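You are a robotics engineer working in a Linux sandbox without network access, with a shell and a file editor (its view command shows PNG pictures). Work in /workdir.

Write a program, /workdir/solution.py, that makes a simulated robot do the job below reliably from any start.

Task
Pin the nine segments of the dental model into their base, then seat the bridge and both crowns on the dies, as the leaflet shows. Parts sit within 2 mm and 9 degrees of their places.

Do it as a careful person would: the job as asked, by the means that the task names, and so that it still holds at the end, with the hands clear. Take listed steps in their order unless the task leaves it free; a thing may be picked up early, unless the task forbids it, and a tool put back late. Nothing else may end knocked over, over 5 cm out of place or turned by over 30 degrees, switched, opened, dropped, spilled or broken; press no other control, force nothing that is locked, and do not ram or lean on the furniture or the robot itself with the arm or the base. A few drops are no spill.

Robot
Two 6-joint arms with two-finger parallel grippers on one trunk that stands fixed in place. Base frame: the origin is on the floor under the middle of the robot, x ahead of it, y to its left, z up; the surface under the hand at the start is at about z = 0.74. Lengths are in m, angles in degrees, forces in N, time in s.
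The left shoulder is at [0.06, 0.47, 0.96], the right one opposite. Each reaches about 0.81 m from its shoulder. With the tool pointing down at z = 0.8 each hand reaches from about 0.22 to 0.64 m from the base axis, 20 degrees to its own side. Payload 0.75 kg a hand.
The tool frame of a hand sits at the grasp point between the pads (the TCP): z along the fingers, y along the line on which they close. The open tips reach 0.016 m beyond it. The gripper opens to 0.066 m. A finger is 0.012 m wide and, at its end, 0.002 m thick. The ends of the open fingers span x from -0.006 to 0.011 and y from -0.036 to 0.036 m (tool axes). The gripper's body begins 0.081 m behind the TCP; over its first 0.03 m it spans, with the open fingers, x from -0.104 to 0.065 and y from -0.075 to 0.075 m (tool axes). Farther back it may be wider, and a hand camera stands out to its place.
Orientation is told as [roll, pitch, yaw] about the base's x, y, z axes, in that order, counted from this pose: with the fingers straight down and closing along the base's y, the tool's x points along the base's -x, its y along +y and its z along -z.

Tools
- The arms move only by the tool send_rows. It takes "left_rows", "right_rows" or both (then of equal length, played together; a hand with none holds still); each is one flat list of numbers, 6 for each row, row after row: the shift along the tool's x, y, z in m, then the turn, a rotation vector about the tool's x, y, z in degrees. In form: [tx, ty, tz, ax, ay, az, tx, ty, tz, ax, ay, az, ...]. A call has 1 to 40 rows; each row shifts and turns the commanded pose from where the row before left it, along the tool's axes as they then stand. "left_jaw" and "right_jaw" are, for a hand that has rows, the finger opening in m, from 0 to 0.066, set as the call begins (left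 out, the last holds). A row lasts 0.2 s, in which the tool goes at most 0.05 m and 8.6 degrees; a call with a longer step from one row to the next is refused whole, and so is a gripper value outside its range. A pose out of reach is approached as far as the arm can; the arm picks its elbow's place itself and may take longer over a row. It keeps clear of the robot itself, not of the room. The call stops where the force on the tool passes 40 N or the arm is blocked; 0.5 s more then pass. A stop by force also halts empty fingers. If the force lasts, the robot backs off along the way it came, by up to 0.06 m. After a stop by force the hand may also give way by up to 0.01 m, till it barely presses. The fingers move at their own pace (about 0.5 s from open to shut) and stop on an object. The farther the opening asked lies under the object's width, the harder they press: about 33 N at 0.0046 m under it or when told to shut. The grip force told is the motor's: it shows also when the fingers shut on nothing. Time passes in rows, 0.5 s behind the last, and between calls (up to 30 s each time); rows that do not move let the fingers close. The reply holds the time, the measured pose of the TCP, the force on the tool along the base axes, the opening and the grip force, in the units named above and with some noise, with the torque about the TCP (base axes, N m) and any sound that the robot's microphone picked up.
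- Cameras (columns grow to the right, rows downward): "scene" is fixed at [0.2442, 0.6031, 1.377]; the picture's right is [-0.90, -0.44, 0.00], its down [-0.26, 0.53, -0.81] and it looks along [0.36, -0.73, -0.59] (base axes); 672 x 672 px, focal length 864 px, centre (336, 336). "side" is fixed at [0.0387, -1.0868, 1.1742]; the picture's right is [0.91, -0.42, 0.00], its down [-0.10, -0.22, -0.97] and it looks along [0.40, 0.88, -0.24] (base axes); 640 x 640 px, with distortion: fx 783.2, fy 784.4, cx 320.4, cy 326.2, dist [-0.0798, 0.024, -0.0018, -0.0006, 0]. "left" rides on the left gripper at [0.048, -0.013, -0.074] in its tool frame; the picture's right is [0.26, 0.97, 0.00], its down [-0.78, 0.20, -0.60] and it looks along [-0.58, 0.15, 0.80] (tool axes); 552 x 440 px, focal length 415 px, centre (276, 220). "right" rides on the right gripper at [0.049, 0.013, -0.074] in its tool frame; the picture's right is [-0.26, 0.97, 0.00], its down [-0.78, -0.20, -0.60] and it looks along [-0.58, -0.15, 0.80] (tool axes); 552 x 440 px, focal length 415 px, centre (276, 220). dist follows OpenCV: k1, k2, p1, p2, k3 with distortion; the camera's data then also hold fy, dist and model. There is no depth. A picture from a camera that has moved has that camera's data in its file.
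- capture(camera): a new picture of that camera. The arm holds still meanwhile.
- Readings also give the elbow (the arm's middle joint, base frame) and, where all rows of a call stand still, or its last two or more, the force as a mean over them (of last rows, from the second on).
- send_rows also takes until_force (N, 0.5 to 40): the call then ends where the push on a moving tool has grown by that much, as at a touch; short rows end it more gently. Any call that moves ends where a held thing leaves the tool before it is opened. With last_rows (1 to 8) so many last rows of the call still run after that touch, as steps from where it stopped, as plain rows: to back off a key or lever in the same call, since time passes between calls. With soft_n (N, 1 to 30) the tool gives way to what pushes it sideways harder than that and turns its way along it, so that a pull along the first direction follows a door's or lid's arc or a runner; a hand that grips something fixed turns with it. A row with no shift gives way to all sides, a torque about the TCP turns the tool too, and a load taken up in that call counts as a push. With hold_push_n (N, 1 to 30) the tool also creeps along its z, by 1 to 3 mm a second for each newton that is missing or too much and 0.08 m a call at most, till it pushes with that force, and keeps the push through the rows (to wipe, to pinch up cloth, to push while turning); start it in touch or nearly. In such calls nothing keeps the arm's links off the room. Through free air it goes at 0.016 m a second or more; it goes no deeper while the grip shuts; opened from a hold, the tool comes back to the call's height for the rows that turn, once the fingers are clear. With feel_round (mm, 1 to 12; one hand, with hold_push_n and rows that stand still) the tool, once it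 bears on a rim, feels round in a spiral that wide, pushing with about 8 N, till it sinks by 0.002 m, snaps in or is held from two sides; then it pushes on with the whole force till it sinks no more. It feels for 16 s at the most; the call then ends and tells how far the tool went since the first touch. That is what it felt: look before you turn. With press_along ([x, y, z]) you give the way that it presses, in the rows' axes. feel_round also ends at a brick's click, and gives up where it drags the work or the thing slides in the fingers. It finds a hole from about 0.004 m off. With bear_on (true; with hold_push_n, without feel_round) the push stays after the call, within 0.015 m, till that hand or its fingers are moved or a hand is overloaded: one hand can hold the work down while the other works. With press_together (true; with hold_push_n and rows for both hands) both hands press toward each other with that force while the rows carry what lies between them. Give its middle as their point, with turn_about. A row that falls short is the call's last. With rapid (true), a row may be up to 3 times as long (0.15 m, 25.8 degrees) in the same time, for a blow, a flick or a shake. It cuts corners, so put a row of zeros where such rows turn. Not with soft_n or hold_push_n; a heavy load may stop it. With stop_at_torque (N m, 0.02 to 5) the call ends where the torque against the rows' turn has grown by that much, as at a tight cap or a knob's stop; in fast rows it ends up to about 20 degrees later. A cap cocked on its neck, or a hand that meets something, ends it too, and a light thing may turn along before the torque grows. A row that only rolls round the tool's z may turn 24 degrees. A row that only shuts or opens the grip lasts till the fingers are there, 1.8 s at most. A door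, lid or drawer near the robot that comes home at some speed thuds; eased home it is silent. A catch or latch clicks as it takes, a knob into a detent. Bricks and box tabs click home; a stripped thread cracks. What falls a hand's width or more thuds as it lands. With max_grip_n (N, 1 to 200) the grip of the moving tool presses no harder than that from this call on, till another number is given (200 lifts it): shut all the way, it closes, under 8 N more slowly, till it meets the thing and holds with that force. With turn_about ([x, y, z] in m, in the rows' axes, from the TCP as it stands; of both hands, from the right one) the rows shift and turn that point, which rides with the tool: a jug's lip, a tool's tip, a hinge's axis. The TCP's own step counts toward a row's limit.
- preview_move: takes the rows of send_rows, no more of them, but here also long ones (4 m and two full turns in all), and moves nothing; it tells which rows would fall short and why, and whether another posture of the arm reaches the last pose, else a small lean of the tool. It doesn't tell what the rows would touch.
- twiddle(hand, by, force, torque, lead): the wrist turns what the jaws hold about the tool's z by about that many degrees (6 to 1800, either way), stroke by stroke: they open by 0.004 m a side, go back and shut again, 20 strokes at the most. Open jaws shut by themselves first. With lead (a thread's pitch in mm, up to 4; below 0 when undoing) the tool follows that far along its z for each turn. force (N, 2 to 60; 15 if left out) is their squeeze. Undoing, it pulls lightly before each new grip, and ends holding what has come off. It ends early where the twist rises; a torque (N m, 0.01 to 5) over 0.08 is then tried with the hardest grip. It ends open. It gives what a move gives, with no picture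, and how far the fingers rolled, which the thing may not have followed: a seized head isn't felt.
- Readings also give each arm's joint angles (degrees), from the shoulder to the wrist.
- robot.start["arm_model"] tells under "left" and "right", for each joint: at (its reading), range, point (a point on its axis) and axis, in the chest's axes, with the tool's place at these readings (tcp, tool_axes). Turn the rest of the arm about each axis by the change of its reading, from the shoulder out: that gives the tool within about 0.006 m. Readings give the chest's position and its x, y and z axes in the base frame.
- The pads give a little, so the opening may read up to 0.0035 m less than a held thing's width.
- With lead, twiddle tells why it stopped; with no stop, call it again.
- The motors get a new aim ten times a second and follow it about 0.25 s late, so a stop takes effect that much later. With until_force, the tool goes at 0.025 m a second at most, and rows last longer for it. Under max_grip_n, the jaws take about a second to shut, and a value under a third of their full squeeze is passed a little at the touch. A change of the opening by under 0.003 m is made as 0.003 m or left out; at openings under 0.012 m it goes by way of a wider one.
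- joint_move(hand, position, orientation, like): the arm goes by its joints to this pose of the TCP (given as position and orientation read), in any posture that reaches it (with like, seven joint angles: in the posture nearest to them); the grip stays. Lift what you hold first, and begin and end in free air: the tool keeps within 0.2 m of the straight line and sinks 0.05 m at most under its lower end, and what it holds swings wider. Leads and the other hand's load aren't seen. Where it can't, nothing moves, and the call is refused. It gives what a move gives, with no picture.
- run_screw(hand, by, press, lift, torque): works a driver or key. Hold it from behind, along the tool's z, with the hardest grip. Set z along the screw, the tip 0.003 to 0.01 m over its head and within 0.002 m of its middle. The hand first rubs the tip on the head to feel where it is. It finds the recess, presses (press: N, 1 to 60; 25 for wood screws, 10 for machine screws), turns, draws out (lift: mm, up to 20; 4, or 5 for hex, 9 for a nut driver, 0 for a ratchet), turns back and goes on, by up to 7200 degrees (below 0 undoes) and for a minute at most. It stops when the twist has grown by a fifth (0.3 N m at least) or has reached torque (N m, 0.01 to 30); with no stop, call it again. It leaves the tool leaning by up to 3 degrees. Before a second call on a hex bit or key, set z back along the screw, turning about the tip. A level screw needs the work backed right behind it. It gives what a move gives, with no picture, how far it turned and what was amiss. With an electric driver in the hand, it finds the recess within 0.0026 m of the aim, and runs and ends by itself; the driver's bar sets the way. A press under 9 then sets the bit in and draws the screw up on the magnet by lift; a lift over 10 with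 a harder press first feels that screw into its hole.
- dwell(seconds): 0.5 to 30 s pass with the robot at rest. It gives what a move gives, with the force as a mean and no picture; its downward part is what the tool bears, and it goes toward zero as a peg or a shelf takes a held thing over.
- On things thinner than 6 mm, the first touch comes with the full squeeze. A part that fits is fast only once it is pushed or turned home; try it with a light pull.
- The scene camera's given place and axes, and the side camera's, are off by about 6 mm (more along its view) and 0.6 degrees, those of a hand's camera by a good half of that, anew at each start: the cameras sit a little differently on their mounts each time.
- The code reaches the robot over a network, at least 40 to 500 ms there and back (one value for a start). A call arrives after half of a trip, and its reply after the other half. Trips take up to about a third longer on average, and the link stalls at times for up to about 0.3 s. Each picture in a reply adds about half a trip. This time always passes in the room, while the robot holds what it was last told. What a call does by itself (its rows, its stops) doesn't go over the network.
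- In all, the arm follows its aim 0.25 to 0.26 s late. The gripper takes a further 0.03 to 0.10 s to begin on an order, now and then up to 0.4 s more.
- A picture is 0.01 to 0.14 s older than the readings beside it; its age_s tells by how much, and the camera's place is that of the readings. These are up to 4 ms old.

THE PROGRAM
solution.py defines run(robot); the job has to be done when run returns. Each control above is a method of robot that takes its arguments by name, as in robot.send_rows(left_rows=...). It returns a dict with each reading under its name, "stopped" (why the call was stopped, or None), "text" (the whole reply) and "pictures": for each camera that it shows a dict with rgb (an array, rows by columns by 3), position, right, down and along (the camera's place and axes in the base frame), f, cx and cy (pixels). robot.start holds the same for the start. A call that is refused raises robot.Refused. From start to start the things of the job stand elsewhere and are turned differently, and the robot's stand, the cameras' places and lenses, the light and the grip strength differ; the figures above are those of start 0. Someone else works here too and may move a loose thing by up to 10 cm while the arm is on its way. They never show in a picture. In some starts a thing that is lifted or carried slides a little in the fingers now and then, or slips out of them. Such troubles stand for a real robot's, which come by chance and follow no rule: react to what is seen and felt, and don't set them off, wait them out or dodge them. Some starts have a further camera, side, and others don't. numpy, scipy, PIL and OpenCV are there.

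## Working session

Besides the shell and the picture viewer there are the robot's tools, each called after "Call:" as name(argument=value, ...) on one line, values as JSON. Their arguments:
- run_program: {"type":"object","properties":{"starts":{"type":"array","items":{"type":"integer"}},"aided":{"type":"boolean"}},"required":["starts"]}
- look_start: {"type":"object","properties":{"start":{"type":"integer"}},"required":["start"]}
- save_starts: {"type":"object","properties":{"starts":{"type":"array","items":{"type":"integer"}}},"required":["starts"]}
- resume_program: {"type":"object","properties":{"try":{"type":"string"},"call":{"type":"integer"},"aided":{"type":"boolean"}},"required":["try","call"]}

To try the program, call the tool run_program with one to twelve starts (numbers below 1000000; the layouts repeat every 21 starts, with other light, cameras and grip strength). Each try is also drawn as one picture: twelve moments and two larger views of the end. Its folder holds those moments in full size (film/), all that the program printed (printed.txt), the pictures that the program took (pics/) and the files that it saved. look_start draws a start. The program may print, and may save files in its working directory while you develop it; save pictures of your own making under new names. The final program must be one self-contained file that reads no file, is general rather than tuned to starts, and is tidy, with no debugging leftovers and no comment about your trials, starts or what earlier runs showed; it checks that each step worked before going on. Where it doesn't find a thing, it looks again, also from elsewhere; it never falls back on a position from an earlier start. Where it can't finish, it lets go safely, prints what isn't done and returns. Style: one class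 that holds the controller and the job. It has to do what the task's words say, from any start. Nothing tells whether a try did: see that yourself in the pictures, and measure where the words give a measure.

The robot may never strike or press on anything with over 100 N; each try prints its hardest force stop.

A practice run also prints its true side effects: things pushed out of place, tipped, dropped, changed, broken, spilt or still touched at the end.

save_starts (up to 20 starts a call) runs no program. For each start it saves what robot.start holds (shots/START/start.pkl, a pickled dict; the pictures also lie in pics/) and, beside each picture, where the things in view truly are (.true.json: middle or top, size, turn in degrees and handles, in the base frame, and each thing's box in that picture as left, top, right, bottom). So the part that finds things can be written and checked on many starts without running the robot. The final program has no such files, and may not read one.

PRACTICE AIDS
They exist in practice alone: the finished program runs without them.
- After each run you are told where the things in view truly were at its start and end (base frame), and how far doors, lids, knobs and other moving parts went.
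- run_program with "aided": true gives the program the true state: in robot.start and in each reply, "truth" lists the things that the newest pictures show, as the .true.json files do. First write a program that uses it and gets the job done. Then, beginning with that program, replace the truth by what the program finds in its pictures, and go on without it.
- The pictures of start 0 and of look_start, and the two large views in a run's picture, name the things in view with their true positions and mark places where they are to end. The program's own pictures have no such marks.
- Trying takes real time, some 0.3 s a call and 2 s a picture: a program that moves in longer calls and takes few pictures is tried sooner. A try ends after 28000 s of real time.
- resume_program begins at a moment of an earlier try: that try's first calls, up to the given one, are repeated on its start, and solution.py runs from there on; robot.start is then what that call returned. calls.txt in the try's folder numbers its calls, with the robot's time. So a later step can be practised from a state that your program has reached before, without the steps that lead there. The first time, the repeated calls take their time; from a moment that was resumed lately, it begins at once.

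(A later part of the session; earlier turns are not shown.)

```bash
cd /workdir && sed -n 420,860p job.py
```

```text
    for sign in (1, -1):
        out = (sign * y - .1 * back)[between]
        weights = np.exp((out - out.max()) / .2)
        sides.append(np.r_[weights @ np.c_[x, z][between] / weights.sum(), sign * out.max()])
    width = sides[0][2] - sides[1][2]
    return (sides[0][2] + sides[1][2]) / 2, width, np.degrees(np.arctan2(np.hypot(*(sides[0] - sides[1])[:2]), width))


@lru_cache(maxsize=None)
def rests(name):
    """The poses in which a part can lie on a level surface, with its middle over the origin."""
    shape, found = SHAPES[name], []
    corners = np.vstack([solid.corners for solid in shape.solids]) - shape.middle
    for *normal, offset in sorted(ConvexHull(corners).equations, key=lambda face: -face[3]):
        up = -np.array(normal)
        rocked = unit(up + .09 * box(*[(-1, 0, 1)] * 3))
        if (corners @ rocked.T).min(0).max() < offset + 1e-6 and all(rest[2, :3] @ up < .955 for rest in found):
            ahead = np.eye(3)[2 * int(abs(up[2]) < .9)]
            ahead = unit(ahead - (ahead @ up) * up)
            found.append(pose([ahead, np.cross(up, ahead), up], -offset * UP) @ at(*-shape.middle))
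    return found


def settle(name, place):
    """How a part that is let go in a pose will lie: the number of its rest, its pose, and how sure that is."""
    middle = SHAPES[name].middle
    efforts = np.array([(np.arccos(np.clip(rest[2, :3] @ place[2, :3], -1, 1)) + .01) * put(rest, middle)[2]
                        for rest in rests(name)])
    number = efforts.argmin()
    turn = place[:3, :3] @ rests(name)[number][:3, :3].T
    yaw = np.degrees(np.arctan2(turn[1, 0] - turn[0, 1], turn[0, 0] + turn[1, 1]))
    return number, at(*put(place, middle)[:2], BENCH, yaw) @ rests(name)[number], 1 - efforts[number] / np.sort(efforts)[1]


def rest_of(name, place):
    """The number of the rest that a part is in; None for one that stands upright."""
    return None if place[2, 2] > .9 else settle(name, place)[0]


def holding_poses(name, rest):
    """Tool poses at a standing part's holds, or with the fingertips just over the surface that it lies on."""
    part = PARTS[name]
    if rest is None:
        return [pose(aimed(azimuth, tilt), hold) @ at(*-NIB)
                for azimuth, tilt, hold in product(range(0, 360, 5), range(25, 61, 5), part.holds)]
    along = [(x, y, z) for x, y, _ in part.holds[-2:] for z in np.arange(3, part.shape.points[:, 2].max() + 1, 2.5)]
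    spots = np.unique(put(rests(name)[rest], along)[:, :2].round(), axis=0)
    return [pose(aimed(azimuth, tilt), (*spot, 1.5 + 5 * abs(np.sin(np.radians(tilt))))) @ at(5, 0, 0) @ at(*-NIB)
            for azimuth, tilt, spot in product(range(0, 360, 15), (-39, -35, -20, 0, 20, 35, 42, 48), spots)]


def unsteadiness(points, tool, width, lying):
    """A part that gets narrower by turning or sliding in the fingers will do so."""
    nib = put(tool, NIB)
    turns = [at(*nib, turn) @ at(*-nib) @ tool for turn in ((-12, 0, 12) if lying else (-24, 24))]
    slides = ((-2, -2.5), (2, -2.5), (0, 1)) if lying else ((0, 0),)
    widths = [pinch(points, turned @ at(x, 0, z))[1] for turned, (x, z) in product(turns, slides)]
    narrowing = max(width - min(widths) - .35, 0)
    return 8 * narrowing + 3 * np.ptp(widths[3:6]) if lying else 4 * narrowing + np.hypot(*nib[:2]) / 10


@lru_cache(maxsize=None)
def grips(name, rest):
    """The firm grips on a part in a rest: their cost, the tool's pose in the part's axes, and the width held."""
    lying = np.eye(4) if rest is None else rests(name)[rest]
    points, found = put(lying, SHAPES[name].points), []
    without_pins = points[SHAPES[name].points[:, 2] > -.1]
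    for tool in holding_poses(name, rest):
        middle, width, skew = pinch(points, tool)
        if width > 2 and skew < 20 and pinch(without_pins, tool)[1] > width - .1:
            cost = (max(skew, pinch(points, raised(tool, -.7))[2]) / 8) ** 2 + unsteadiness(points, tool, width, rest is not None)
            if cost < 9:
                found.append(SimpleNamespace(cost=cost, tool=inverse(lying) @ tool @ at(0, middle, 0), width=width))
    return found


def steepness(grip):
    """A cost for how far the fingers lean from the handiest angle when the part is upright."""
    tilt = np.degrees(np.arccos(np.clip(-grip.tool[2, 2], -1, 1)))
    return abs(tilt - 32) / 12 + max(tilt - 45, 0) ** 2 / 25


def taker_for(grip, takers):
    """Of some (cost, grip) pairs, the best by which a second hand can take a part that is held in a grip."""
    giver, best = cloud(whole_hand(grip.tool, grip.width + 6), 4), (np.inf, None)
    for cost, taker in takers:
        if cost + 1 < min(best[0], HOPELESS):
            rooms = [clearance(bodies, giver) for bodies in (fingers(taker.tool, taker.width + 8), [(taker.tool, PALM)])]
            cost += 14 / max(rooms[0] - 1, 1e-3) + 40 / max(rooms[1] - 8, 1e-3)
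            best = min(best, (cost, taker), key=lambda option: option[0])
    return best


# ---------------------------------------------------------------------------------------------------- pictures

def camera_pose(shot):
    left, _, right = np.linalg.svd(np.array([shot['right'], shot['down'], shot['along']]).T)
    return pose(left @ right, np.array(shot['position']) * 1e3)


def project(picture, points):
    """Pixels of points in the camera's axes."""
    return points[..., :2] / np.maximum(points[..., 2:], 1.) * picture.focal + picture.centre


def rays_through(picture, pixels):
    return unit(np.c_[(pixels - picture.centre) / picture.focal, np.ones(len(pixels))])


def colours_at(image, pixels):
    pixels = pixels.astype(np.float32)
    return cv2.remap(image, pixels[..., 0], pixels[..., 1], cv2.INTER_LINEAR, borderMode=cv2.BORDER_REPLICATE)


def in_view(picture, pixels, border=4):
    return np.all((pixels > border) & (pixels < picture.size - 1 - border), axis=-1)


def cast(bodies, origin, rays):
    """For each ray the first (body, piece) that it meets, (-1, -1) for none, and that piece's tint."""
    depths, hits, tints = np.full(len(rays), np.inf), np.full((len(rays), 2), -1), np.zeros((len(rays), 4))
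    for number, (place, shape) in enumerate(bodies):
        start, directions = put(inverse(place), origin), rays @ place[:3, :3]
        for index, solid in enumerate(shape.solids):
            toward = solid.centre - start
            near = np.flatnonzero(toward @ toward - np.maximum(directions @ toward, 0) ** 2 < solid.radius ** 2)
            if len(near):
                found = entry(solid.planes, start, directions[near])
                first = (found > 0) & (found < depths[near])
                depths[near[first]], hits[near[first]], tints[near[first]] = found[first], (number, index), solid.tint
    return hits, tints


def agreement(changes, tints):
    """How far changes of colour go the expected ways."""
    return (changes * tints[..., :3]).sum(-1) + np.abs(changes).mean(-1) * np.abs(tints[..., 3])


def find_edges(picture, pixels, normals, tints, reach):
    """How far along each normal the colour changes most steeply in the expected way, and whether it does at all."""
    steps = np.arange(-reach - 2, reach + 2.1, .5)
    colours = colours_at(picture.image, pixels[:, None] + normals[:, None] * steps[:, None])
    inner, outer = (colours[:, :-4] + colours[:, 1:-3]) / 2, (colours[:, 3:-1] + colours[:, 4:]) / 2
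    # Ratios of colours hold in light and shade alike.
    gates = np.clip(agreement(np.log((inner + 10) / (outer + 10)), tints[:, None]) / .08, 0, 1)
    scores = np.linalg.norm(inner - outer, axis=2) * gates / np.minimum(5 + (inner + outer).mean(2) / 25, 11)
    # A glossy thing has glints within, so its outermost edge counts.
    peaks = np.pad((scores[:, 1:-1] >= scores[:, :-2]) & (scores[:, 1:-1] > scores[:, 2:]), ((0, 0), (1, 1)))
    clear = np.tanh(scores / 2.5) ** 2 * peaks
    outermost = clear * np.cumprod(1 - .8 * clear[:, ::-1], 1)[:, ::-1] / (1 - .8 * clear)
    merits = np.where(tints[:, 3:] != 0, outermost, scores) * np.exp(-.5 * (steps[2:-2] / (reach + 1)) ** 2)
    best = np.clip(merits.argmax(1), 1, scores.shape[1] - 2)
    before, peak, after = (scores[np.arange(len(best)), best + i] for i in (-1, 0, 1))
    between = np.clip(.5 * (before - after) / np.minimum(before - 2 * peak + after, -1e-6), -1, 1)
    return steps[best + 2] + .5 * between, peak > 1


# ----------------------------------------------------------------------------------------------------- the job

FRAMES = [hand + kind for hand in SIDE for kind in ('', ' joints', ' camera')] + list(SHAPES)
SLOT = {name: slice(6 * i, 6 * i + 6) for i, name in enumerate(FRAMES)}
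SWAY, IN_SLOT, IN_SEAT = spread(1., .3), spread((.2, .2, .1), (.5, .5, 1)), spread(.2, .7)
CRUISE, NEAR_EDGE, FAR_EDGE, ARM_SPAN = BENCH + 88, 160., 605., 760.
GENTLE, FIRM, EMPTY, SUPPORT_WIDTH = 7., 18., .8, 48.
# Where the right hand looks from afar (x, y, azimuth); the left one does the like on its side.
LOOKOUTS = ((500, -210, -5), (520, -90, 25), (450, -300, -20), (600, -200, 15), (300, -25, 80), (300, -250, -60),
            (350, -325, -60), (450, -475, -20), (450, -475, 0))
STROKE, HOVER, DRIFT, MEETING = 11., 1.4, .27, 70.


class Trouble(Exception):
    """A step did not work."""


class DentalJob:
    """The controller of both arms and the job that it does."""

    def __init__(self, robot):
        self.robot = robot
        self.reply = robot.start
        self.random = np.random.default_rng(0)
        self.joints = {hand: read_joints(robot.start, hand) for hand in SIDE}
        self.offsets = {hand: np.zeros(6) for hand in SIDE}
        self.parent, self.local = {}, {}
        self.covariance = np.zeros((6 * len(FRAMES),) * 2)
        self.command, self.mount = {hand: forward(hand, self.joints[hand])[0] for hand in SIDE}, {}
        self.leaning = {hand: np.zeros(6) for hand in SIDE}
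        self.trail = {hand: np.r_[SAG, FRICTION] for hand in SIDE}
        self.trail_doubt = {hand: np.diag(np.radians([.05] + [.25] * 5 + [.1, .2] + [.1] * 4) ** 2) for hand in SIDE}
        self.done, self.turned = set(), set()
        self.hand, self.mishaps = 'right', 0
        for hand in SIDE:
            self.mount[hand] = inverse(forward(hand, self.joints[hand])[0]) @ camera_pose(robot.start['pictures'][hand])
            self.assume(hand, None, np.eye(4), SWAY)
            self.assume(hand + ' camera', hand, self.mount[hand], spread((3, 3, 5), .2))
            self.covariance[SLOT[hand + ' joints'], SLOT[hand + ' joints']] = np.diag(np.radians([1.5, 1, 1, 3, 3, 1.5]) ** 2)

    # ------------------------------------------------------------------------------------ where things are

    def assume(self, name, parent, place, covariance):
        """Forgets what was known of a frame and puts it at a place in its parent."""
        self.parent[name], self.local[name] = parent, place
        self.covariance[SLOT[name]] = self.covariance[:, SLOT[name]] = 0
        self.loosen(name, covariance)

    def loosen(self, name, covariance):
        self.covariance[SLOT[name], SLOT[name]] += covariance

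    def assume_lying(self, name, place, shift, turn):
        """Puts a part loose on a level surface, with so much doubt about its place and yaw."""
        level = adjoint(inverse(place) @ at(*put(place, SHAPES[name].middle)))
        self.assume(name, None, place, level @ spread((shift, shift, .5), (2.5, 2.5, turn)) @ level.T)

    def slacken(self, name, degrees):
        """Allows for a thing's having turned so far: on the bench, about the pads, or in its holes."""
        if self.parent[name] is None:
            level = adjoint(pose(self.world(name)[:3, :3].T))
            self.loosen(name, level @ spread(np.array([.6, .6, 0]) * degrees, .4 * UP * degrees) @ level.T)
        elif self.parent[name] in SIDE:
            to_pads = adjoint(inverse(self.local[name]) @ at(*NIB))
            self.loosen(name, to_pads @ spread(.06 * degrees, PARTS[name].give * degrees * [.4, 1, .4]) @ to_pads.T)
        else:
            self.loosen(name, spread(.15 * degrees, PARTS[name].give * degrees))

    def world(self, name):
        if name in SIDE:
            return forward(name, self.joints[name] + self.offsets[name])[0] @ self.local[name]
        return self.world(self.parent[name]) @ self.local[name] if self.parent[name] else self.local[name]

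    def twists(self, name):
        """How each error of the estimate would move a frame."""
        twists = self.twists(self.parent[name]) if self.parent[name] else np.zeros((6, len(self.covariance)))
        twists[:, SLOT[name]] = adjoint(self.world(name))
        if name in SIDE:
            twists[:, SLOT[name + ' joints']] = forward(name, self.joints[name] + self.offsets[name])[1]
        return twists

    def relative_twists(self, name, viewer):
        return adjoint(inverse(self.world(name))) @ (self.twists(name) - self.twists(viewer))

    def hand_over(self, name, parent):
        """From now on the part moves with another parent."""
        change = np.eye(len(self.covariance))
        change[SLOT[name]] = self.relative_twists(name, parent)
        self.covariance = change @ self.covariance @ change.T
        self.parent[name], self.local[name] = parent, inverse(self.world(parent)) @ self.world(name)

    def snapshot(self):
        return dict(self.parent), dict(self.local), dict(self.offsets), self.covariance.copy()

    def restore(self, snapshot, correction=None):
        self.parent, self.local, self.offsets, self.covariance = (kept.copy() for kept in snapshot)
        if correction is not None:
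            self.local = {name: place @ step(correction[SLOT[name]]) for name, place in self.local.items()}
            self.offsets = {hand: old + correction[SLOT[hand + ' joints']] for hand, old in self.offsets.items()}

    def opening(self, hand):
        return self.reply[hand + '_grip_width'] * 1e3

    def held_by(self, hand):
        return [name for name in PARTS if self.parent.get(name) == hand]

    def things(self, without=()):
        """(pose, model) of all things that stand somewhere, the supports first."""
        return [(self.world(name), shape) for name, shape in SHAPES.items()
                if name in self.local and self.parent[name] not in SIDE and name not in without] + [(self.world('base'), FOOT)]

    def obstacles(self, name):
        """Points on all that a hand must keep off near a part: the other things, the trunk, and a leaning wall
        wherever the leaflet could be."""
        y, z = box(range(-330, 331, 12), range(0, 280, 10), [0]).T[:2]
        leaflet = np.c_[max(self.world(name)[0, 3] + 25, FAR_EDGE) + .73 * z, y, BENCH + z]
        trunk = np.c_[np.full(len(y), NEAR_EDGE), y / 2, BENCH + z]
        return np.vstack([cloud(self.things(without=[name]), 2), leaflet, trunk])

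    def bench_map(self, low, high):
        """A grid of points just over the bench and the supports, and for each the support's number (else -1)."""
        points = np.dstack(np.meshgrid(*map(np.arange, low, high, (2, 2)), [BENCH + 5], indexing='ij')).astype(float)
        numbers = np.full(points.shape[:2], -1)
        for number, (name, support) in enumerate(SUPPORTS.items()):
            over = covers(support.shape, put(inverse(self.world(name)), points))
            numbers[over], points[over, 2] = number, support.top + 5
        return points, numbers

    # ---------------------------------------------------------------------------------------------- seeing

    def capture(self, hand):
        shot = self.robot.capture(camera=hand)['pictures'][hand]
        # The camera's place differs a little from the readings. A large difference means that a joint has slipped since.
        tool, twists, _ = forward(hand, self.joints[hand])
        drift = gap(tool, camera_pose(shot) @ inverse(self.mount[hand]))
        size = np.linalg.norm(drift[:3])
        self.mount[hand] = step(.3 * drift / max(size, 1)) @ self.mount[hand]
        slip = np.clip((size - .8) / .6, 0, 1) * adjoint(tool) @ drift
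        self.joints[hand] = self.joints[hand] + np.linalg.lstsq(twists, slip, rcond=None)[0]
        self.loosen(hand, spread(.12, .05))
        return SimpleNamespace(hand=hand, camera=hand + ' camera', image=shot['rgb'].astype(np.float32), focal=shot['f'],
                               centre=np.array([shot['cx'], shot['cy']]) - .5, size=np.array(shot['rgb'].shape[1::-1]))

    def outline(self, picture, names):
        """Points where the named things' outlines should show in the picture, and the change of colour there."""
        scene = [(name, self.world(name), shape) for name, shape in SHAPES.items() if name in self.local]
        for hand in SIDE:
            body = fingers if hand == picture.hand else whole_hand
            scene += [(hand, *piece) for piece in body(self.world(hand), self.opening(hand))]
        camera = self.world(picture.camera)
        found = []
        for number, (name, place, shape) in enumerate(scene):
            if name in names:
                view = inverse(camera) @ place
                points, turn = put(view, shape.points), view[:3, :3].T
                facing = [(points * (normals @ turn)).sum(1) < 0 for normals in (shape.normals, shape.next_normals)]
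                rim = (facing[0] != facing[1]) & (points[:, 2] > 30) & in_view(picture, project(picture, points))
                if name in SIDE:
                    rim &= shape.points[:, 2] > -20
                points, runs = points[rim], shape.runs[rim] @ turn
                across = np.cross(points, runs)
                across *= np.sign((across * ((shape.normals + shape.next_normals)[rim] @ turn)).sum(1))[:, None]
                lengths = np.linalg.norm(project(picture, points + runs) - project(picture, points), axis=1)
                found.append(np.c_[points, across, lengths, np.full(len(points), number), shape.owners[rim]])
        found = np.vstack(found)
        points, across, owners = found[:, :3], found[:, 3:6], found[:, 7:].astype(int)
        across = across / (np.linalg.norm(across[:, :2], axis=1, keepdims=True) + 1e-9)
        pixels, normals = project(picture, points), across[:, :2]
        probes = np.vstack([pixels + normals * out for out in (-2.5, -.4, 2.)])
        hits, tints = cast([body[1:] for body in scene], camera[:3, 3], rays_through(picture, probes) @ camera[:3, :3].T)
        hits, tints = hits.reshape(3, -1, 2), tints.reshape(3, -1, 4)
        hiding = np.array([name in SIDE and name not in names for name, _, _ in scene] + [False])
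        change = np.c_[(tints[1] - tints[2])[:, :3], tints[1:, :, 3].max(0)]
        keep = (hits[1] == owners).all(1) & ~hiding[hits[..., 0]].any(0) & (tints[1] != tints[2]).any(1)
        points, across = points[keep], across[keep]
        slopes = picture.focal / points[:, 2:] * across @ camera[:3, :3].T
        return SimpleNamespace(
            names=np.array([name for name, _, _ in scene])[owners[keep, 0]], points=put(camera, points),
            pixels=pixels[keep], normals=normals[keep], weights=np.minimum(found[keep, 6] / 2, 1),
            tints=(change[keep] / np.abs(change[keep]).sum(1, keepdims=True) ** .5).astype(np.float32),
            slopes=np.c_[slopes, np.cross(put(camera, points), slopes)])

    def search(self, names, pictures):
        """A correction that brings the first named thing, with those on it, near its outline in the pictures."""
        place = self.world(names[0])
        twists = self.relative_twists(names[0], pictures[0].camera)
        root = np.linalg.cholesky(twists @ self.covariance @ twists.T + spread(.01, .01))
        views, stiffness = [], np.zeros((6, 6))
        for picture in pictures:
            outline = self.outline(picture, names)
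            if len(outline.points):
                some = self.random.choice(len(outline.points), 160, p=outline.weights / outline.weights.sum())
                to_camera, points = inverse(self.world(picture.camera)), outline.points[some]
                pixels = outline.pixels[some]
                moves = np.array([project(picture, put(to_camera, points + twist[:3] + np.cross(twist[3:], points))) - pixels
                                  for twist in (adjoint(place) @ root).T * .01]) / .01
                views.append((picture, pixels, outline.normals[some], outline.tints[some], moves.astype(np.float32)))
                stiffness += np.einsum('ink,jnk->ij', moves, moves) / 160 / len(pictures)
        widest = np.sqrt(np.linalg.eigvalsh(stiffness)[-1])
        guesses = self.random.standard_normal((int(np.clip(400 * widest, 600, 9000)), 6)) * 1.5
        guesses[0] = 0
        for radius in (7, 5, 3.5, 2.5, 2, 1.5, 1.5)[0 if widest > 8 else 2:]:
            scores = -.004 * (guesses ** 2).sum(1)
            for picture, pixels, normals, tints, moves in views:
                image = cv2.GaussianBlur(picture.image, (0, 0), radius / 2.5)
                moved = pixels + np.tensordot(guesses, moves, 1)
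                inner, outer = (colours_at(image, moved + normals * out) for out in (-radius, radius))
                contrast = agreement(inner - outer, tints) / ((inner + outer) @ np.full(3, 1 / 6, np.float32) + 25)
                scores += (np.tanh(contrast / .3).clip(-.3) * in_view(picture, moved, 0)).mean(1) / len(views)
            best = guesses[np.argsort(-scores)[:40]]
            scatter = np.linalg.cholesky(np.linalg.inv(2 * np.eye(6) + stiffness / (.4 * radius) ** 2))
            guesses = np.vstack([best, np.repeat(best, 20, 0) + self.random.standard_normal((800, 6)) @ scatter.T])
        return self.covariance @ twists.T @ np.linalg.solve(root.T, best[0])

    def shown(self, names, pictures):
        """The share of the named things' outlines that the pictures show where they are expected."""
        found = total = 0.
        for picture in pictures:
            outline = self.outline(picture, names)
            if len(outline.points):
                misses, sharp = find_edges(picture, outline.pixels, outline.normals, outline.tints, 2)
                found += outline.weights @ (sharp & (np.abs(misses) < 1))
                total += outline.weights.sum()
        return found / max(total, 20)

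    def weigh_edges(self, picture, names, reach, correction):
        """What the edges near the outlines tell of the estimate's errors: an information matrix and vector."""
        information, pull = np.zeros_like(self.covariance), np.zeros(len(self.covariance))
        outline = self.outline(picture, names)
        if not len(outline.points):
            return information, pull
        misses, sharp = find_edges(picture, outline.pixels, outline.normals, outline.tints, reach)
        weights = outline.weights * sharp / (1 + (misses / (.3 * reach + .1)) ** 2) ** 2 / .5 ** 2
        for name in set(outline.names):
            mine = outline.names == name
            rows = outline.slopes[mine] @ (self.twists(name) - self.twists(picture.camera))
            # Blur and tint may swell or shift an outline as a whole, which tells nothing of its pose.
            bias = np.c_[np.ones(mine.sum()), outline.normals[mine]]
            weighted = weights[mine, None] * bias
            taken_up = np.linalg.solve(bias.T @ weighted + np.diag(np.array([.3, .15, .15]) ** -2), weighted.T)
            weighing = weights[mine] * rows.T - rows.T @ weighted @ taken_up
            information += weighing @ rows
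            pull += weighing @ (misses[mine] + rows @ correction)
        return information, pull

    def observe(self, name, *pictures, least=.5):
        """Fits a thing, and the parts on it, to the pictures. Returns the share of the outline that was found;
        with less than the least share the estimate stays as it was and 0 is returned."""
        names = [name] + [part for part in PARTS if self.parent.get(part) == name]
        before = self.snapshot()
        correction = self.search(names, pictures)
        for reach in (4, 3, 2, 2, 2):
            self.restore(before, correction)
            information, pull = map(sum, zip(*(self.weigh_edges(each, names, reach, correction) for each in pictures)))
            covariance = np.linalg.solve(np.eye(len(pull)) + self.covariance @ information, self.covariance)
            correction = covariance @ pull
        self.restore(before, correction)
        self.covariance = (covariance + covariance.T) / 2
        share = self.shown(names, pictures)
        if share < least:
            self.restore(before)
        return share * (share >= least)

    def best_fit(self, name, pictures, suppose, options, least=.5, enough=.8, handicap=0.):
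        """Supposes one option after another and fits a thing to the pictures, till a fit is good enough. Keeps the
        best fit, giving later ones a handicap, and returns its share."""
        before = self.snapshot()
        best = -np.inf, 0., before
        for number, option in enumerate(options):
            self.restore(before)
            suppose(option)
            share = self.observe(name, *pictures, least=least)
            if share and share - handicap * number > best[0]:
                best = share - handicap * number, share, self.snapshot()
            if share > enough:
                break
        self.restore(best[2])
        return best[1]

    def follow(self, name, pictures):
        """Fits a thing to the pictures; if they don't agree well, allows for its having moved farther."""
        if name in SUPPORTS:
            limits = dict(least=.4, enough=.6, handicap=.09)
        else:
            limits = dict(least=.3, enough=.7, handicap=.08) if PARTS[name].dies else dict(handicap=.035)
```

```bash
cd /workdir && sed -n 860,1310p job.py
```

```text
            limits = dict(least=.3, enough=.7, handicap=.08) if PARTS[name].dies else dict(handicap=.035)
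        return self.best_fit(name, pictures, lambda degrees: self.slacken(name, degrees), (0, 5, 14), **limits)

    def stump_shows(self, die, picture):
        """Tells whether the colour of a die's stump is seen where a crown should hide it."""
        shape, camera = SHAPES[die], self.world(picture.camera)
        points = put(self.world(die), (shape.points[shape.owners == len(shape.solids) - 1] + shape.solids[-1].centre) / 2)
        colours = np.log(colours_at(picture.image, project(picture, put(inverse(camera), points))[None])[0] + 10)
        return np.mean(agreement(colours - colours.mean(1, keepdims=True), np.array(shape.solids[-1].tint)) > .3) > .4

    def likely_places(self, name, picture):
        """Where a support's footprint shows best in the picture, laid flat on the bench."""
        support, cell = SUPPORTS[name], 2.5
        solid = support.shape.solids[0]
        x, y = np.meshgrid(np.arange(240, 800, cell), np.arange(-500, 500, cell), indexing='ij')
        camera = self.world(picture.camera)
        points = np.dstack([x, y, np.full(x.shape, support.top + solid.corners[:, 2].mean())])
        pixels = project(picture, put(inverse(camera), points))
        rays = unit(points.reshape(-1, 3) - camera[:3, 3])
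        hits, _ = cast(fingers(self.world(picture.hand), self.opening(picture.hand)), camera[:3, 3], rays)
        seen = cv2.erode((in_view(picture, pixels) & (hits[:, 0] < 0).reshape(x.shape)).astype(np.float32), np.ones((5, 5)))
        flat = colours_at(cv2.GaussianBlur(picture.image, (0, 0), .8), pixels)
        level = np.log(flat + 10) @ np.float32(support.hue)
        around = cv2.blur(level * seen, (13, 13)) / (cv2.blur(seen, (13, 13)) + 1e-3)
        level = np.tanh((level - around) / .25) * seen
        scores = []
        for yaw in support.yaws:
            kernel = np.zeros((91, 91), np.float32)
            corners = put(at(0, 0, 0, yaw), solid.corners)[:, 1::-1] / cell + 45
            border = cv2.convexHull(corners.round().astype(np.int32))
            cv2.drawContours(kernel, [border], 0, 1, 2 if name == 'base' else cv2.FILLED)
            scores.append(cv2.filter2D(level.astype(np.float32), -1, kernel - cv2.blur(kernel, (9, 9))))
        best, turned = np.max(scores, 0), np.argmax(scores, 0)
        if name != 'base':
            best[y * SIDE[support.hand] < -40] = 0
        for other in SUPPORTS.keys() & self.local.keys() - {name}:
            best[covers(SHAPES[other], put(inverse(self.world(other)), points))] = 0
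        for _ in range(7):
            spot = np.unravel_index(best.argmax(), best.shape)
            best[np.hypot(x - x[spot], y - y[spot]) < 25] = 0
            yield at(x[spot], y[spot], support.top, support.yaws[turned[spot]])

    def spot(self, name, picture):
        """Looks for a support all over the picture."""
        def suppose(place):
            for part_name, part in PARTS.items():
                if part.support == name and part_name not in self.local:
                    self.assume(part_name, name, part.slot, IN_SLOT)
            self.assume(name, None, place, spread((25, 25, .5), (.1, .1, 5)))
            # The place was taken from this picture, so it shares the camera's error.
            twists = self.relative_twists(name, picture.camera)
            sight = unit(put(inverse(place), self.world(picture.camera)[:3, 3]))
            rows = np.vstack([np.cross(sight, np.eye(3)) @ twists[:3], twists[5] * 100])
            gain = self.covariance @ rows.T @ np.linalg.inv(rows @ self.covariance @ rows.T + 5 ** 2 * np.eye(4))
            self.covariance -= gain @ rows @ self.covariance
        return self.best_fit(name, [picture], suppose, list(self.likely_places(name, picture)), least=.6)

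    def oddness(self, name, picture, points, numbers):
        """How far the picture shows a lone spot of a part's colour at each point of a map; NaN where it shows none of
        the surface there."""
        camera, other = self.world(picture.camera), OTHER[picture.hand]
        bodies = (self.things(without=[name]) + fingers(self.world(picture.hand), self.opening(picture.hand))
                  + whole_hand(self.world(other), self.opening(other)))
        pixels = project(picture, put(inverse(camera), points))
        visible = in_view(picture, pixels)
        visible[visible] = cast(bodies, camera[:3, 3], unit(points[visible] - camera[:3, 3]))[0][:, 0] == numbers[visible]
        level = np.log(colours_at(cv2.GaussianBlur(picture.image, (0, 0), 1.2), pixels) + 10)
        change, seen = np.zeros_like(level), np.zeros(numbers.shape, np.float32)
        for number in np.unique(numbers):
            mask = cv2.erode(np.float32(visible & (numbers == number)), np.ones((5, 5)))
            around = cv2.blur(level * mask[..., None], (25, 25)) / (cv2.blur(mask, (25, 25))[..., None] + 1e-4)
            change += mask[..., None] * (level - around) * (1 if number < 0 else .3)
            seen += mask
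        odd = cv2.blur(agreement(change, np.float32(SHAPES[name].solids[0].tint)), (3, 3))
        clutter = np.maximum(odd, .35 * cv2.blur(np.abs(change).mean(2), (3, 3)))
        ring = cv2.circle(np.zeros((35, 35), np.uint8), (17, 17), 16, 1, 2)
        return np.where(seen, cv2.dilate(odd, np.ones((5, 5))) - cv2.dilate(clutter, ring), np.nan)

    def try_places(self, name, picture, places, shift, turn):
        """Fits a loose part to a picture from each of some places. Returns the merits and poses of the fits."""
        before, merits, fits = self.snapshot(), [], []
        for place in places:
            self.assume_lying(name, place, shift, turn)
            share = self.observe(name, picture, least=0)
            merits.append((share - PARTS[name].least_share) * self.outline(picture, [name]).weights.sum())
            fits.append(self.world(name))
            self.restore(before)
        return np.array(merits), np.array(fits)

    # ---------------------------------------------------------------------------------------------- moving

    def note(self, reply):
        """Takes in new readings. What was learnt of an arm in one posture fades as it moves to another."""
        self.reply = reply
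        for hand in SIDE:
            joints = read_joints(reply, hand)
            travel, self.joints[hand] = np.abs(joints - self.joints[hand]), joints
            keep = np.exp(-max(travel.sum() - .006, 0) / 3)
            self.local[hand] = step(keep * gap(np.eye(4), self.local[hand]))
            self.covariance[SLOT[hand]] *= keep
            self.covariance[:, SLOT[hand]] *= keep
            self.loosen(hand, (1 - keep ** 2) * SWAY)
            self.trail_doubt[hand] += np.diag(min(travel.max(), .4) ** 1.4 * np.r_[.004, [.016] * 5, [.004] * 6]) ** 2

    def joints_for(self, hand, tool):
        """The readings at which the tool truly has this pose."""
        joints = solve_arm(hand, tool @ inverse(self.local[hand]))
        if joints is None:
            raise Trouble(f'a pose is out of the {hand} arm\'s reach')
        return joints - self.offsets[hand]

    def lead(self, hand, goal, ways):
        """The command that holds the joints at a goal against their weight, and against friction along the ways."""
        command = goal + trail_terms(hand, goal, ways) @ self.trail[hand]
        command[2] = max(command[2], np.radians(14))
        return command

    def learn_trail(self, hand, start, ways):
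        """Notes how far the joints that slid stayed behind their command."""
        joints, doubt = self.joints[hand], self.trail_doubt[hand]
        rows = trail_terms(hand, joints, ways)
        surprise = solve_arm(hand, self.command[hand]) - joints - rows @ self.trail[hand]
        slid = (np.abs(ways) == 1) & ((ways * (joints - start) > np.radians(.15)) | (ways * surprise > 0))
        tool, twists, _ = forward(hand, joints)
        scatter = np.linalg.solve(adjoint(inverse(tool)) @ twists, spread(.45, .2) ** .5)[slid]
        rows, noise = rows[slid], scatter @ scatter.T + np.radians(.025) ** 2 * np.eye(slid.sum())
        gain = doubt @ rows.T @ np.linalg.inv(rows @ doubt @ rows.T + noise)
        self.trail[hand] += gain @ surprise[slid]
        doubt -= gain @ rows @ doubt

    def order(self, control, **arguments):
        """Calls one of the robot's controls and takes in its reply."""
        try:
            self.note(control(**arguments))
        except self.robot.Refused as refusal:
            raise Trouble(f'a move was refused ({refusal})') from None
        if self.reply['stopped']:
            self.command = {hand: forward(hand, self.joints[hand])[0] for hand in SIDE}
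            raise Trouble(f'a move was stopped ({self.reply["stopped"]})')

    def set_jaws(self, hand, opening, rows=3, **options):
        self.order(self.robot.send_rows, **{hand + '_rows': [0.] * 6 * rows, hand + '_jaw': opening / 1e3}, **options)

    def shut(self, hand, force):
        """Shuts the jaws, or changes their squeeze. The plaster is brittle: it stands only one firm grip."""
        self.set_jaws(hand, 0, rows=8, max_grip_n=force)

    def command_joints(self, hand, joints):
        """Sets an arm's command: by the joints, which is the more exact, or by rows where the hands are to meet."""
        tool, before = forward(hand, joints)[0], self.command[hand]
        position = (tool[:3, 3] / 1e3).round(4).tolist()
        orientation = Rotation.from_matrix(tool[:3, :3] @ DOWN).as_euler('xyz', degrees=True).round(1).tolist()
        tool = self.command[hand] = tool_from(position, orientation)
        if min(np.linalg.norm((each - self.command[OTHER[hand]])[:3, 3]) for each in (before, tool)) > MEETING:
            self.order(self.robot.joint_move, hand=hand, position=position, orientation=orientation,
                       like=np.insert(np.degrees(joints), 2, 0).tolist())
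            return
        way, rows = gap(before, tool), []
        count = int(max(np.linalg.norm(way[:3]) / 12, np.degrees(np.linalg.norm(way[3:])) / 4)) + 2
        for start, end in zip(range(count), range(1, count + 1)):
            rows += list(gap(step(way * start / count), step(way * end / count)) * np.repeat([1e-3, np.degrees(1)], 3))
        self.order(self.robot.send_rows, **{hand + '_rows': rows})

    def swing(self, hand, tool):
        """A move by the joints through free air."""
        goal = self.joints_for(hand, tool)
        self.leaning[hand] = np.sign(goal - self.joints[hand])
        self.command_joints(hand, self.lead(hand, goal, self.leaning[hand]))

    def move(self, hand, tool, learn=False):
        """A short straight move. Where the shoulder has to turn back, the joints first take up their slack, so that
        all set off together."""
        start, goal = self.joints[hand], self.joints_for(hand, tool)
        ways = np.clip((goal - start) / DECISIVE * 8, -1, 1)
        if ways[1] * self.leaning[hand][1] < -.5:
            self.command_joints(hand, self.lead(hand, start, ways * [.5, .75, .2, 0, 0, 0]))
        self.command_joints(hand, self.lead(hand, goal, ways))
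        self.leaning[hand] = ways
        if learn:
            self.learn_trail(hand, start, ways)

    def turn_joints(self, hand, turns):
        """Turns some joints a little. The others get a command amid their friction, where its scatter is not felt."""
        self.leaning[hand] = np.where(turns, np.sign(turns), -.2 * self.leaning[hand])
        self.command_joints(hand, self.lead(hand, self.joints[hand] + turns, self.leaning[hand]))

    def rates(self, hand, point):
        """How a point of the hand moves and turns with each joint."""
        return adjoint(at(*-point)) @ forward(hand, self.joints[hand] + self.offsets[hand])[1]

    def way_up(self, hand, tool, pivot, rise):
        """The tool's twist for a rise of the pivot, with just so much of a turn about it that no joint rests on
        the way: a resting joint sticks, and would keep its error."""
        turns = np.radians(.4) * np.array(list(product(range(-6, 7), repeat=3)))
        ways, joints = np.c_[np.tile(rise, (len(turns), 1)), turns] @ adjoint(at(*pivot)).T, self.joints_for(hand, tool)
        changes = ways @ np.linalg.inv(forward(hand, joints)[1]).T
        stretch = np.maximum(np.degrees(joints + changes)[:, 1] - 65, 0)
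        best = np.argmax(np.abs(changes / DECISIVE).min(1).clip(max=1.3) - 10 * np.linalg.norm(turns, axis=1) - stretch / 4)
        return adjoint(inverse(tool)) @ ways[best]

    def stroke(self, hand, tool, way):
        """Goes up the way and down it to a pose. Like strokes trail alike, so each teaches the next."""
        self.move(hand, tool @ step(way), learn=np.linalg.norm(gap(self.world(hand), tool)[:3]) < 5)
        self.move(hand, tool, learn=True)
        return np.linalg.norm(put(self.world(hand), NIB) - put(tool, NIB))

    def lift(self, hand, height):
        start = self.world(hand)
        for rise in (12, height):
            self.move(hand, within_reach(hand, raised(start, rise), 4))

    def apart(self, hand, tools, other_tool):
        """The least room between the hands, truly and by their readings, which the robot's own guard goes by."""
        def read(side, tool):
            return forward(side, self.joints_for(side, tool))[0]
        room = np.inf
        for mine, other in ((tools, other_tool), ([read(hand, tool) for tool in tools], read(OTHER[hand], other_tool))):
            body = [piece for tool in mine for piece in whole_hand(tool, 30)]
            room = min(room, clearance(body, cloud(whole_hand(other, 66), 6)))
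        return room

    def route(self, hand, tool):
        """Stops on a way to a pose that leads over the top of everything on the bench."""
        def high(place):
            return within_reach(hand, raised(place, max(0., CRUISE - self.lowest(hand, place))), 12)
        start = self.world(hand)
        first, last = (self.joints_for(hand, high(place)) + self.offsets[hand] for place in (start, tool))
        count = int(np.degrees(np.abs(last - first) * [1, 1, 1, 1, 1, .5]).max() / 22) + 1
        stops = [high(forward(hand, joints)[0] @ self.local[hand]) for joints in np.linspace(first, last, count + 1)]
        rising, sinking = stops[0][2, 3] > start[2, 3] + 8, stops[-1][2, 3] > tool[2, 3] + 8
        return stops[:int(rising)] + stops[1:count + int(sinking)] + [tool]

    def travel(self, hand, tool, opening=None, meeting=False):
        """Goes to a pose and sets the jaws on the way; the other hand makes way unless the two are to meet."""
        stops, other = self.route(hand, tool), OTHER[hand]
        if not meeting and clearance([piece for stop in stops for piece in whole_hand(stop, 66)],
                                     cloud(whole_hand(self.world(other), 66), 6)) < 18:
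            for stop in self.route(other, self.lookout(other)):
                self.swing(other, stop)
        for stop in stops[:-1]:
            self.swing(hand, stop)
        if opening is not None and abs(opening - self.opening(hand)) > 3:
            self.set_jaws(hand, opening)
        self.swing(hand, tool)
        self.order(self.robot.dwell, seconds=.5)

    def lowest(self, hand, tool):
        """How low a hand in a pose reaches, with what it holds."""
        held = [(raised(tool @ self.local[name], 6), SHAPES[name]) for name in self.held_by(hand)]
        return cloud(whole_hand(tool, 30) + held)[:, 2].min()

    # -------------------------------------------------------------------------------------------- planning

    def looking_at(self, hand, target, azimuth, tilt, distance, low=8.):
        """The tool pose that shows the target a little beyond the middle of the picture, clear of the fingers."""
        ahead = put(self.local[hand + ' camera'], distance * np.array([0, -np.sin(np.radians(low)), np.cos(np.radians(low))]))
        tools = [pose(rotation, target - rotation @ ahead) for rotation in (aimed(azimuth, lean) for lean in range(tilt, 46, 3))]
        return next((tool for tool in tools if reach_left(hand, tool) > 25), tools[-1])

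    def strain(self, hand, tools):
        """A cost that rises toward the ends of the arm's reach and the wrist's straight posture."""
        cost = 0.
        for tool in tools:
            joints = solve_arm(hand, tool) if reach_left(hand, tool) > 3 else None
            if joints is None:
                return np.inf
            _, upper, bend, _, wrist, roll = np.degrees(joints - self.offsets[hand])
            if upper > 67 or not 18 < bend < 133 or wrist > 117 or abs(roll) > 160:
                return np.inf
            cost = max(cost, 60 / reach_left(hand, tool) + max(0., 25 - wrist) / 4 + max(0., upper - 63) / 3
                       + max(0., bend - 122) / 4)
        return cost

    def reaching(self, hand, grip, *places):
        """The strain of holding a part in each of some places, and over them."""
        return self.strain(hand, [raised(place @ grip.tool, height) for place in places for height in (0, 40)])

    def choices(self, name, hand, rest, *sources):
        """(cost, grip) of the grips on a part in a rest with which a hand reaches its seat and the sources, best first."""
        seat, options = self.world('base') @ PARTS[name].seat, []
        for grip in grips(name, rest):
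            cost = grip.cost + steepness(grip)
            if cost < HOPELESS:
                options.append((cost + self.reaching(hand, grip, seat, *sources) + self.whim(), grip))
        return sorted(options, key=lambda option: option[0])

    def whim(self):
        """After mishaps chance has a say in all plans, so that the same is not tried again and again."""
        return min(self.mishaps, 3) * self.random.random()

    def crowding(self, name, grip, points):
        """A cost for the room that a grip lacks at the part's seat."""
        tool = self.world('base') @ PARTS[name].seat @ grip.tool
        if put(grip.tool, FINGERTIP)[:, 2].min() < .5 or overlap([(tool, PALM)], points, 6) > 0:
            return np.inf
        return max(release_height(tool, grip.width, points) - 1, 0) * 6 / PARTS[name].depth

    def open_width(self, name, grip):
        return loosened(grip.width) if self.parent[name] == 'base' else min(grip.width + 15, 66)

    def has_room(self, tool, opening, points):
        return overlap(fingers(tool, opening), points, .5) < 0 and overlap([(tool, PALM)], points, 6) < 0

    def plan_grip(self, name, source=None):
        """The best hand and grip for both taking and setting a part; the cost is infinite if there is none."""
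        source, points = self.world(name) if source is None else source, self.obstacles(name)
        best = SimpleNamespace(cost=np.inf, hand=PARTS[name].hand, grip=None)
        for hand in [PARTS[name].hand] if self.parent[name] == PARTS[name].support else SIDE:
            for cost, grip in self.choices(name, hand, rest_of(name, source), source):
                if cost >= best.cost:
                    break
                cost += self.crowding(name, grip, points)
                if cost < best.cost and self.has_room(source @ grip.tool, self.open_width(name, grip), points):
                    best = SimpleNamespace(cost=cost, hand=hand, grip=grip)
        return best

    def setters(self, name, hand, rest, points, count):
        """(cost, grip) of a hand's best grips for setting a part that it takes from a rest."""
        options = []
        for cost, grip in self.choices(name, hand, rest):
            if cost > HOPELESS or sum(price < cost + 1 for price, _ in options) >= count:
                break
            options.append((cost + self.crowding(name, grip, points), grip))
        return sorted(options, key=lambda option: option[0])[:count]

    def takers(self, name, hand, points):
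        """The ways in which a hand could take a part from the other and set it. Crowns are too small for that."""
        return [] if PARTS[name].dies else self.setters(name, hand, None, points, 80)[::4]

    def prospects(self, name, points):
        """For each rest of a part (cost, hand, grip) of the best ways to get it from there into its seat."""
        found = [[] for _ in rests(name)]
        for hand in SIDE:
            takers = self.takers(name, OTHER[hand], points)
            for options, rest in zip(found, (rest_of(name, place) for place in rests(name))):
                firmest = sorted(grips(name, rest), key=lambda grip: grip.cost)[:60:3]
                passes = [(grip.cost + taker_for(grip, takers)[0] + PASSING, grip) for grip in firmest]
                options += [(cost, hand, grip) for cost, grip in self.setters(name, hand, rest, points, 6) + passes
                            if cost < HOPELESS]
        return found

    def plan_lay(self, name, holds):
        """Picks one of some (hand, grip) pairs, and a tool pose at which to let a part go on a free spot of the bench,
        so that it comes to lie the best way for being taken again."""
        shape, points = SHAPES[name], self.obstacles(name)
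        yards = [yard for yard in box(range(270, 451, 30), range(-420, 421, 60), [BENCH])
                 if np.linalg.norm((points - yard)[:, :2], axis=1).min() > 70]
        onward, best = self.prospects(name, points), SimpleNamespace(cost=np.inf)
        for _ in range(6000):
            hand, grip = holds[self.random.integers(len(holds))]
            tool = pose(aimed(self.random.uniform(0, 360), self.random.uniform(-40, 75)))
            place = tool @ inverse(grip.tool)
            heights = [cloud(bodies)[:, 2].min() for bodies in (
                [(place, shape)], fingers(raised(tool, 1), grip.width + 14), [(raised(tool, -6), PALM)])]
            spot = yards[self.random.integers(len(yards))] - [*put(place, shape.middle)[:2], min(heights) - 2]
            tool, place = at(*spot) @ tool, at(*spot) @ place
            number, rest, sureness = settle(name, place)
            cost = grip.cost + (heights[0] - min(heights)) / 3 + 5 * (1 - sureness) + self.strain(hand, [tool, raised(tool, 40)])
            if cost < best.cost:
                # A rest from which the seat can't be reached is still the better the more upright it is.
                cost += min([HOPELESS + 10 * (1 - rest[2, 2])]
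                            + [price + self.reaching(side, each, rest) for price, side, each in onward[number]])
            if cost < best.cost and self.has_room(tool, grip.width + 14, points):
                best = SimpleNamespace(cost=cost, hand=hand, grip=grip, tool=tool, rest=rest)
        if best.cost == np.inf:
            raise Trouble(f'there is no place to lay the {name} down')
        return best

    def plan_pick(self, name):
        """The hand and grip with which to take a loose part: to set it, else to pass it to the other hand, else to
        lay it down in a better way."""
        source, points, best = self.world(name), self.obstacles(name), self.plan_grip(name)
        if best.cost < AWKWARD:
            return best
        holds = [(grip.cost + self.reaching(hand, grip, source) + self.whim(), hand, grip)
                 for hand, grip in product(SIDE, grips(name, rest_of(name, source)))]
        holds = [(cost, hand, grip) for cost, hand, grip in sorted(holds, key=lambda hold: hold[0])
                 if cost < HOPELESS and self.has_room(source @ grip.tool, self.open_width(name, grip), points)][:100]
        takers = {hand: self.takers(name, OTHER[hand], points) for hand in SIDE}
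        for cost, hand, grip in holds:
            cost += taker_for(grip, takers[hand])[0] + PASSING
            if cost < best.cost:
                best = SimpleNamespace(cost=cost, hand=hand, grip=grip)
        if best.cost < HOPELESS:
            return best
        if not holds:
            raise Trouble(f'there is no way to hold the {name}')
        return self.plan_lay(name, [(hand, grip) for cost, hand, grip in holds if cost < holds[0][0] + 4])

    def plan_meeting(self, name, tools):
        """A place in the air for a part at which each hand, from its own side, can have its pose on it."""
        points, options = self.obstacles(name), []
        for rotation in Rotation.random(6000, self.random).as_matrix():
            place = pose(rotation, self.random.uniform((340, -90, 900), (480, 90, 990)))
            wrists = {hand: put(place @ tool, -WRIST * UP) for hand, tool in tools.items()}
            if wrists['left'][1] - wrists['right'][1] > 170:
                options.append((sum(self.strain(hand, [place @ tool, place @ at(0, 0, 30) @ tool @ at(0, 0, -80)])
                                    for hand, tool in tools.items()) - rotation[2, 2], place))
        for cost, place in sorted(options, key=lambda option: option[0]):
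            if cost < np.inf and all(self.has_room(place @ tool @ at(0, 0, -60), 40, points) for tool in tools.values()):
                return place
        raise Trouble(f'there is no place at which to pass the {name} over')

    def plan_turn(self, name):
        """A place for a support, a little turned and shifted, at which its parts are best in reach, and a grip
        across the support that brings it there."""
        hand, shape, start = SUPPORTS[name].hand, SHAPES[name], self.world(name)
        parts = [part for part in PARTS if self.parent[part] == name]
        others = self.things(without=[name, *parts])

        def room(place):
            points = put(place, shape.points[::3])
            return np.minimum([clearance(others, points), FAR_EDGE - points[:, 0].max()], 15)
        options = []
        for turn, (x, y) in product((-20, -10, 0, 10, 20), product((-22, 0, 22), repeat=2)):
            place = at(x, y, 0) @ start @ at(0, 0, 0, turn)
            if np.all(room(place) >= room(start)):
                costs = [self.choices(part, hand, None, place @ self.local[part])[0][0] for part in parts]
                options.append((sum(costs) + abs(turn) / 50 + np.hypot(x, y) / 100, place))
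        points = cloud(others, 3)
        handles = [at(0, 0, BENCH + 3 - start[2, 3]) @ pose(aimed(azimuth, tilt)) @ at(*-NIB)
                   for azimuth, tilt in product((0, 180), (15, 25, 35))]
        for cost, place in sorted(options, key=lambda option: option[0]):
            strains = [self.strain(hand, [raised(each @ handle, z) for each in (start, place) for z in (0, 40)])
                       if all(overlap(whole_hand(each @ handle, 66), points, 2) < 0 for each in (start, place)) else np.inf
                       for handle in handles]
            if cost + min(strains) < np.inf:
                return place, handles[np.argmin(strains)]
        self.turned.add(name)
        raise Trouble(f'there is no better place for the {name}')

    def plan_view(self, hand, name, place, tilts, other_eye=None, other_tool=None):
        """A pose from which a hand has a clear view of a part in a place: from another side than the other eye, and
        past the other hand at its work."""
        shape, points = SHAPES[name], self.obstacles(name)[::3]
        target, marks = put(place, shape.middle), put(place, shape.points[shape.points[:, 2] >= 0][::25])
        work = [] if other_tool is None else [other_tool, raised(other_tool, 45)]
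        screens = self.things(without=[name]) + [piece for tool in work[:1] for piece in whole_hand(tool, 8)] + [(place, shape)]
        other_sight = np.zeros(3) if other_eye is None else unit(other_eye - target)
        options = []
        for turn, tilt, distance in product(range(-45, 61, 15), tilts, (190, 230, 280, 340)):
            view = self.looking_at(hand, target, bearing(hand, target) - SIDE[hand] * turn, tilt, distance)
            eye = put(view, self.local[hand + ' camera'][:3, 3])
            cost = distance / 100 + self.strain(hand, [view]) / 4 + 4 * (unit(eye - target) @ other_sight) ** 2
            options.append((cost + self.whim() / 3, view, eye))
        best = np.inf, None
        for cost, view, eye in sorted(options, key=lambda option: option[0]):
            if cost >= best[0]:
                break
            if overlap(whole_hand(view, 66), points, 18) < 0 and (not work or self.apart(OTHER[hand], work, view) > 28):
                cost += 4 * np.mean(cast(screens, eye, unit(marks - eye))[0][:, 0] != len(screens) - 1)
```

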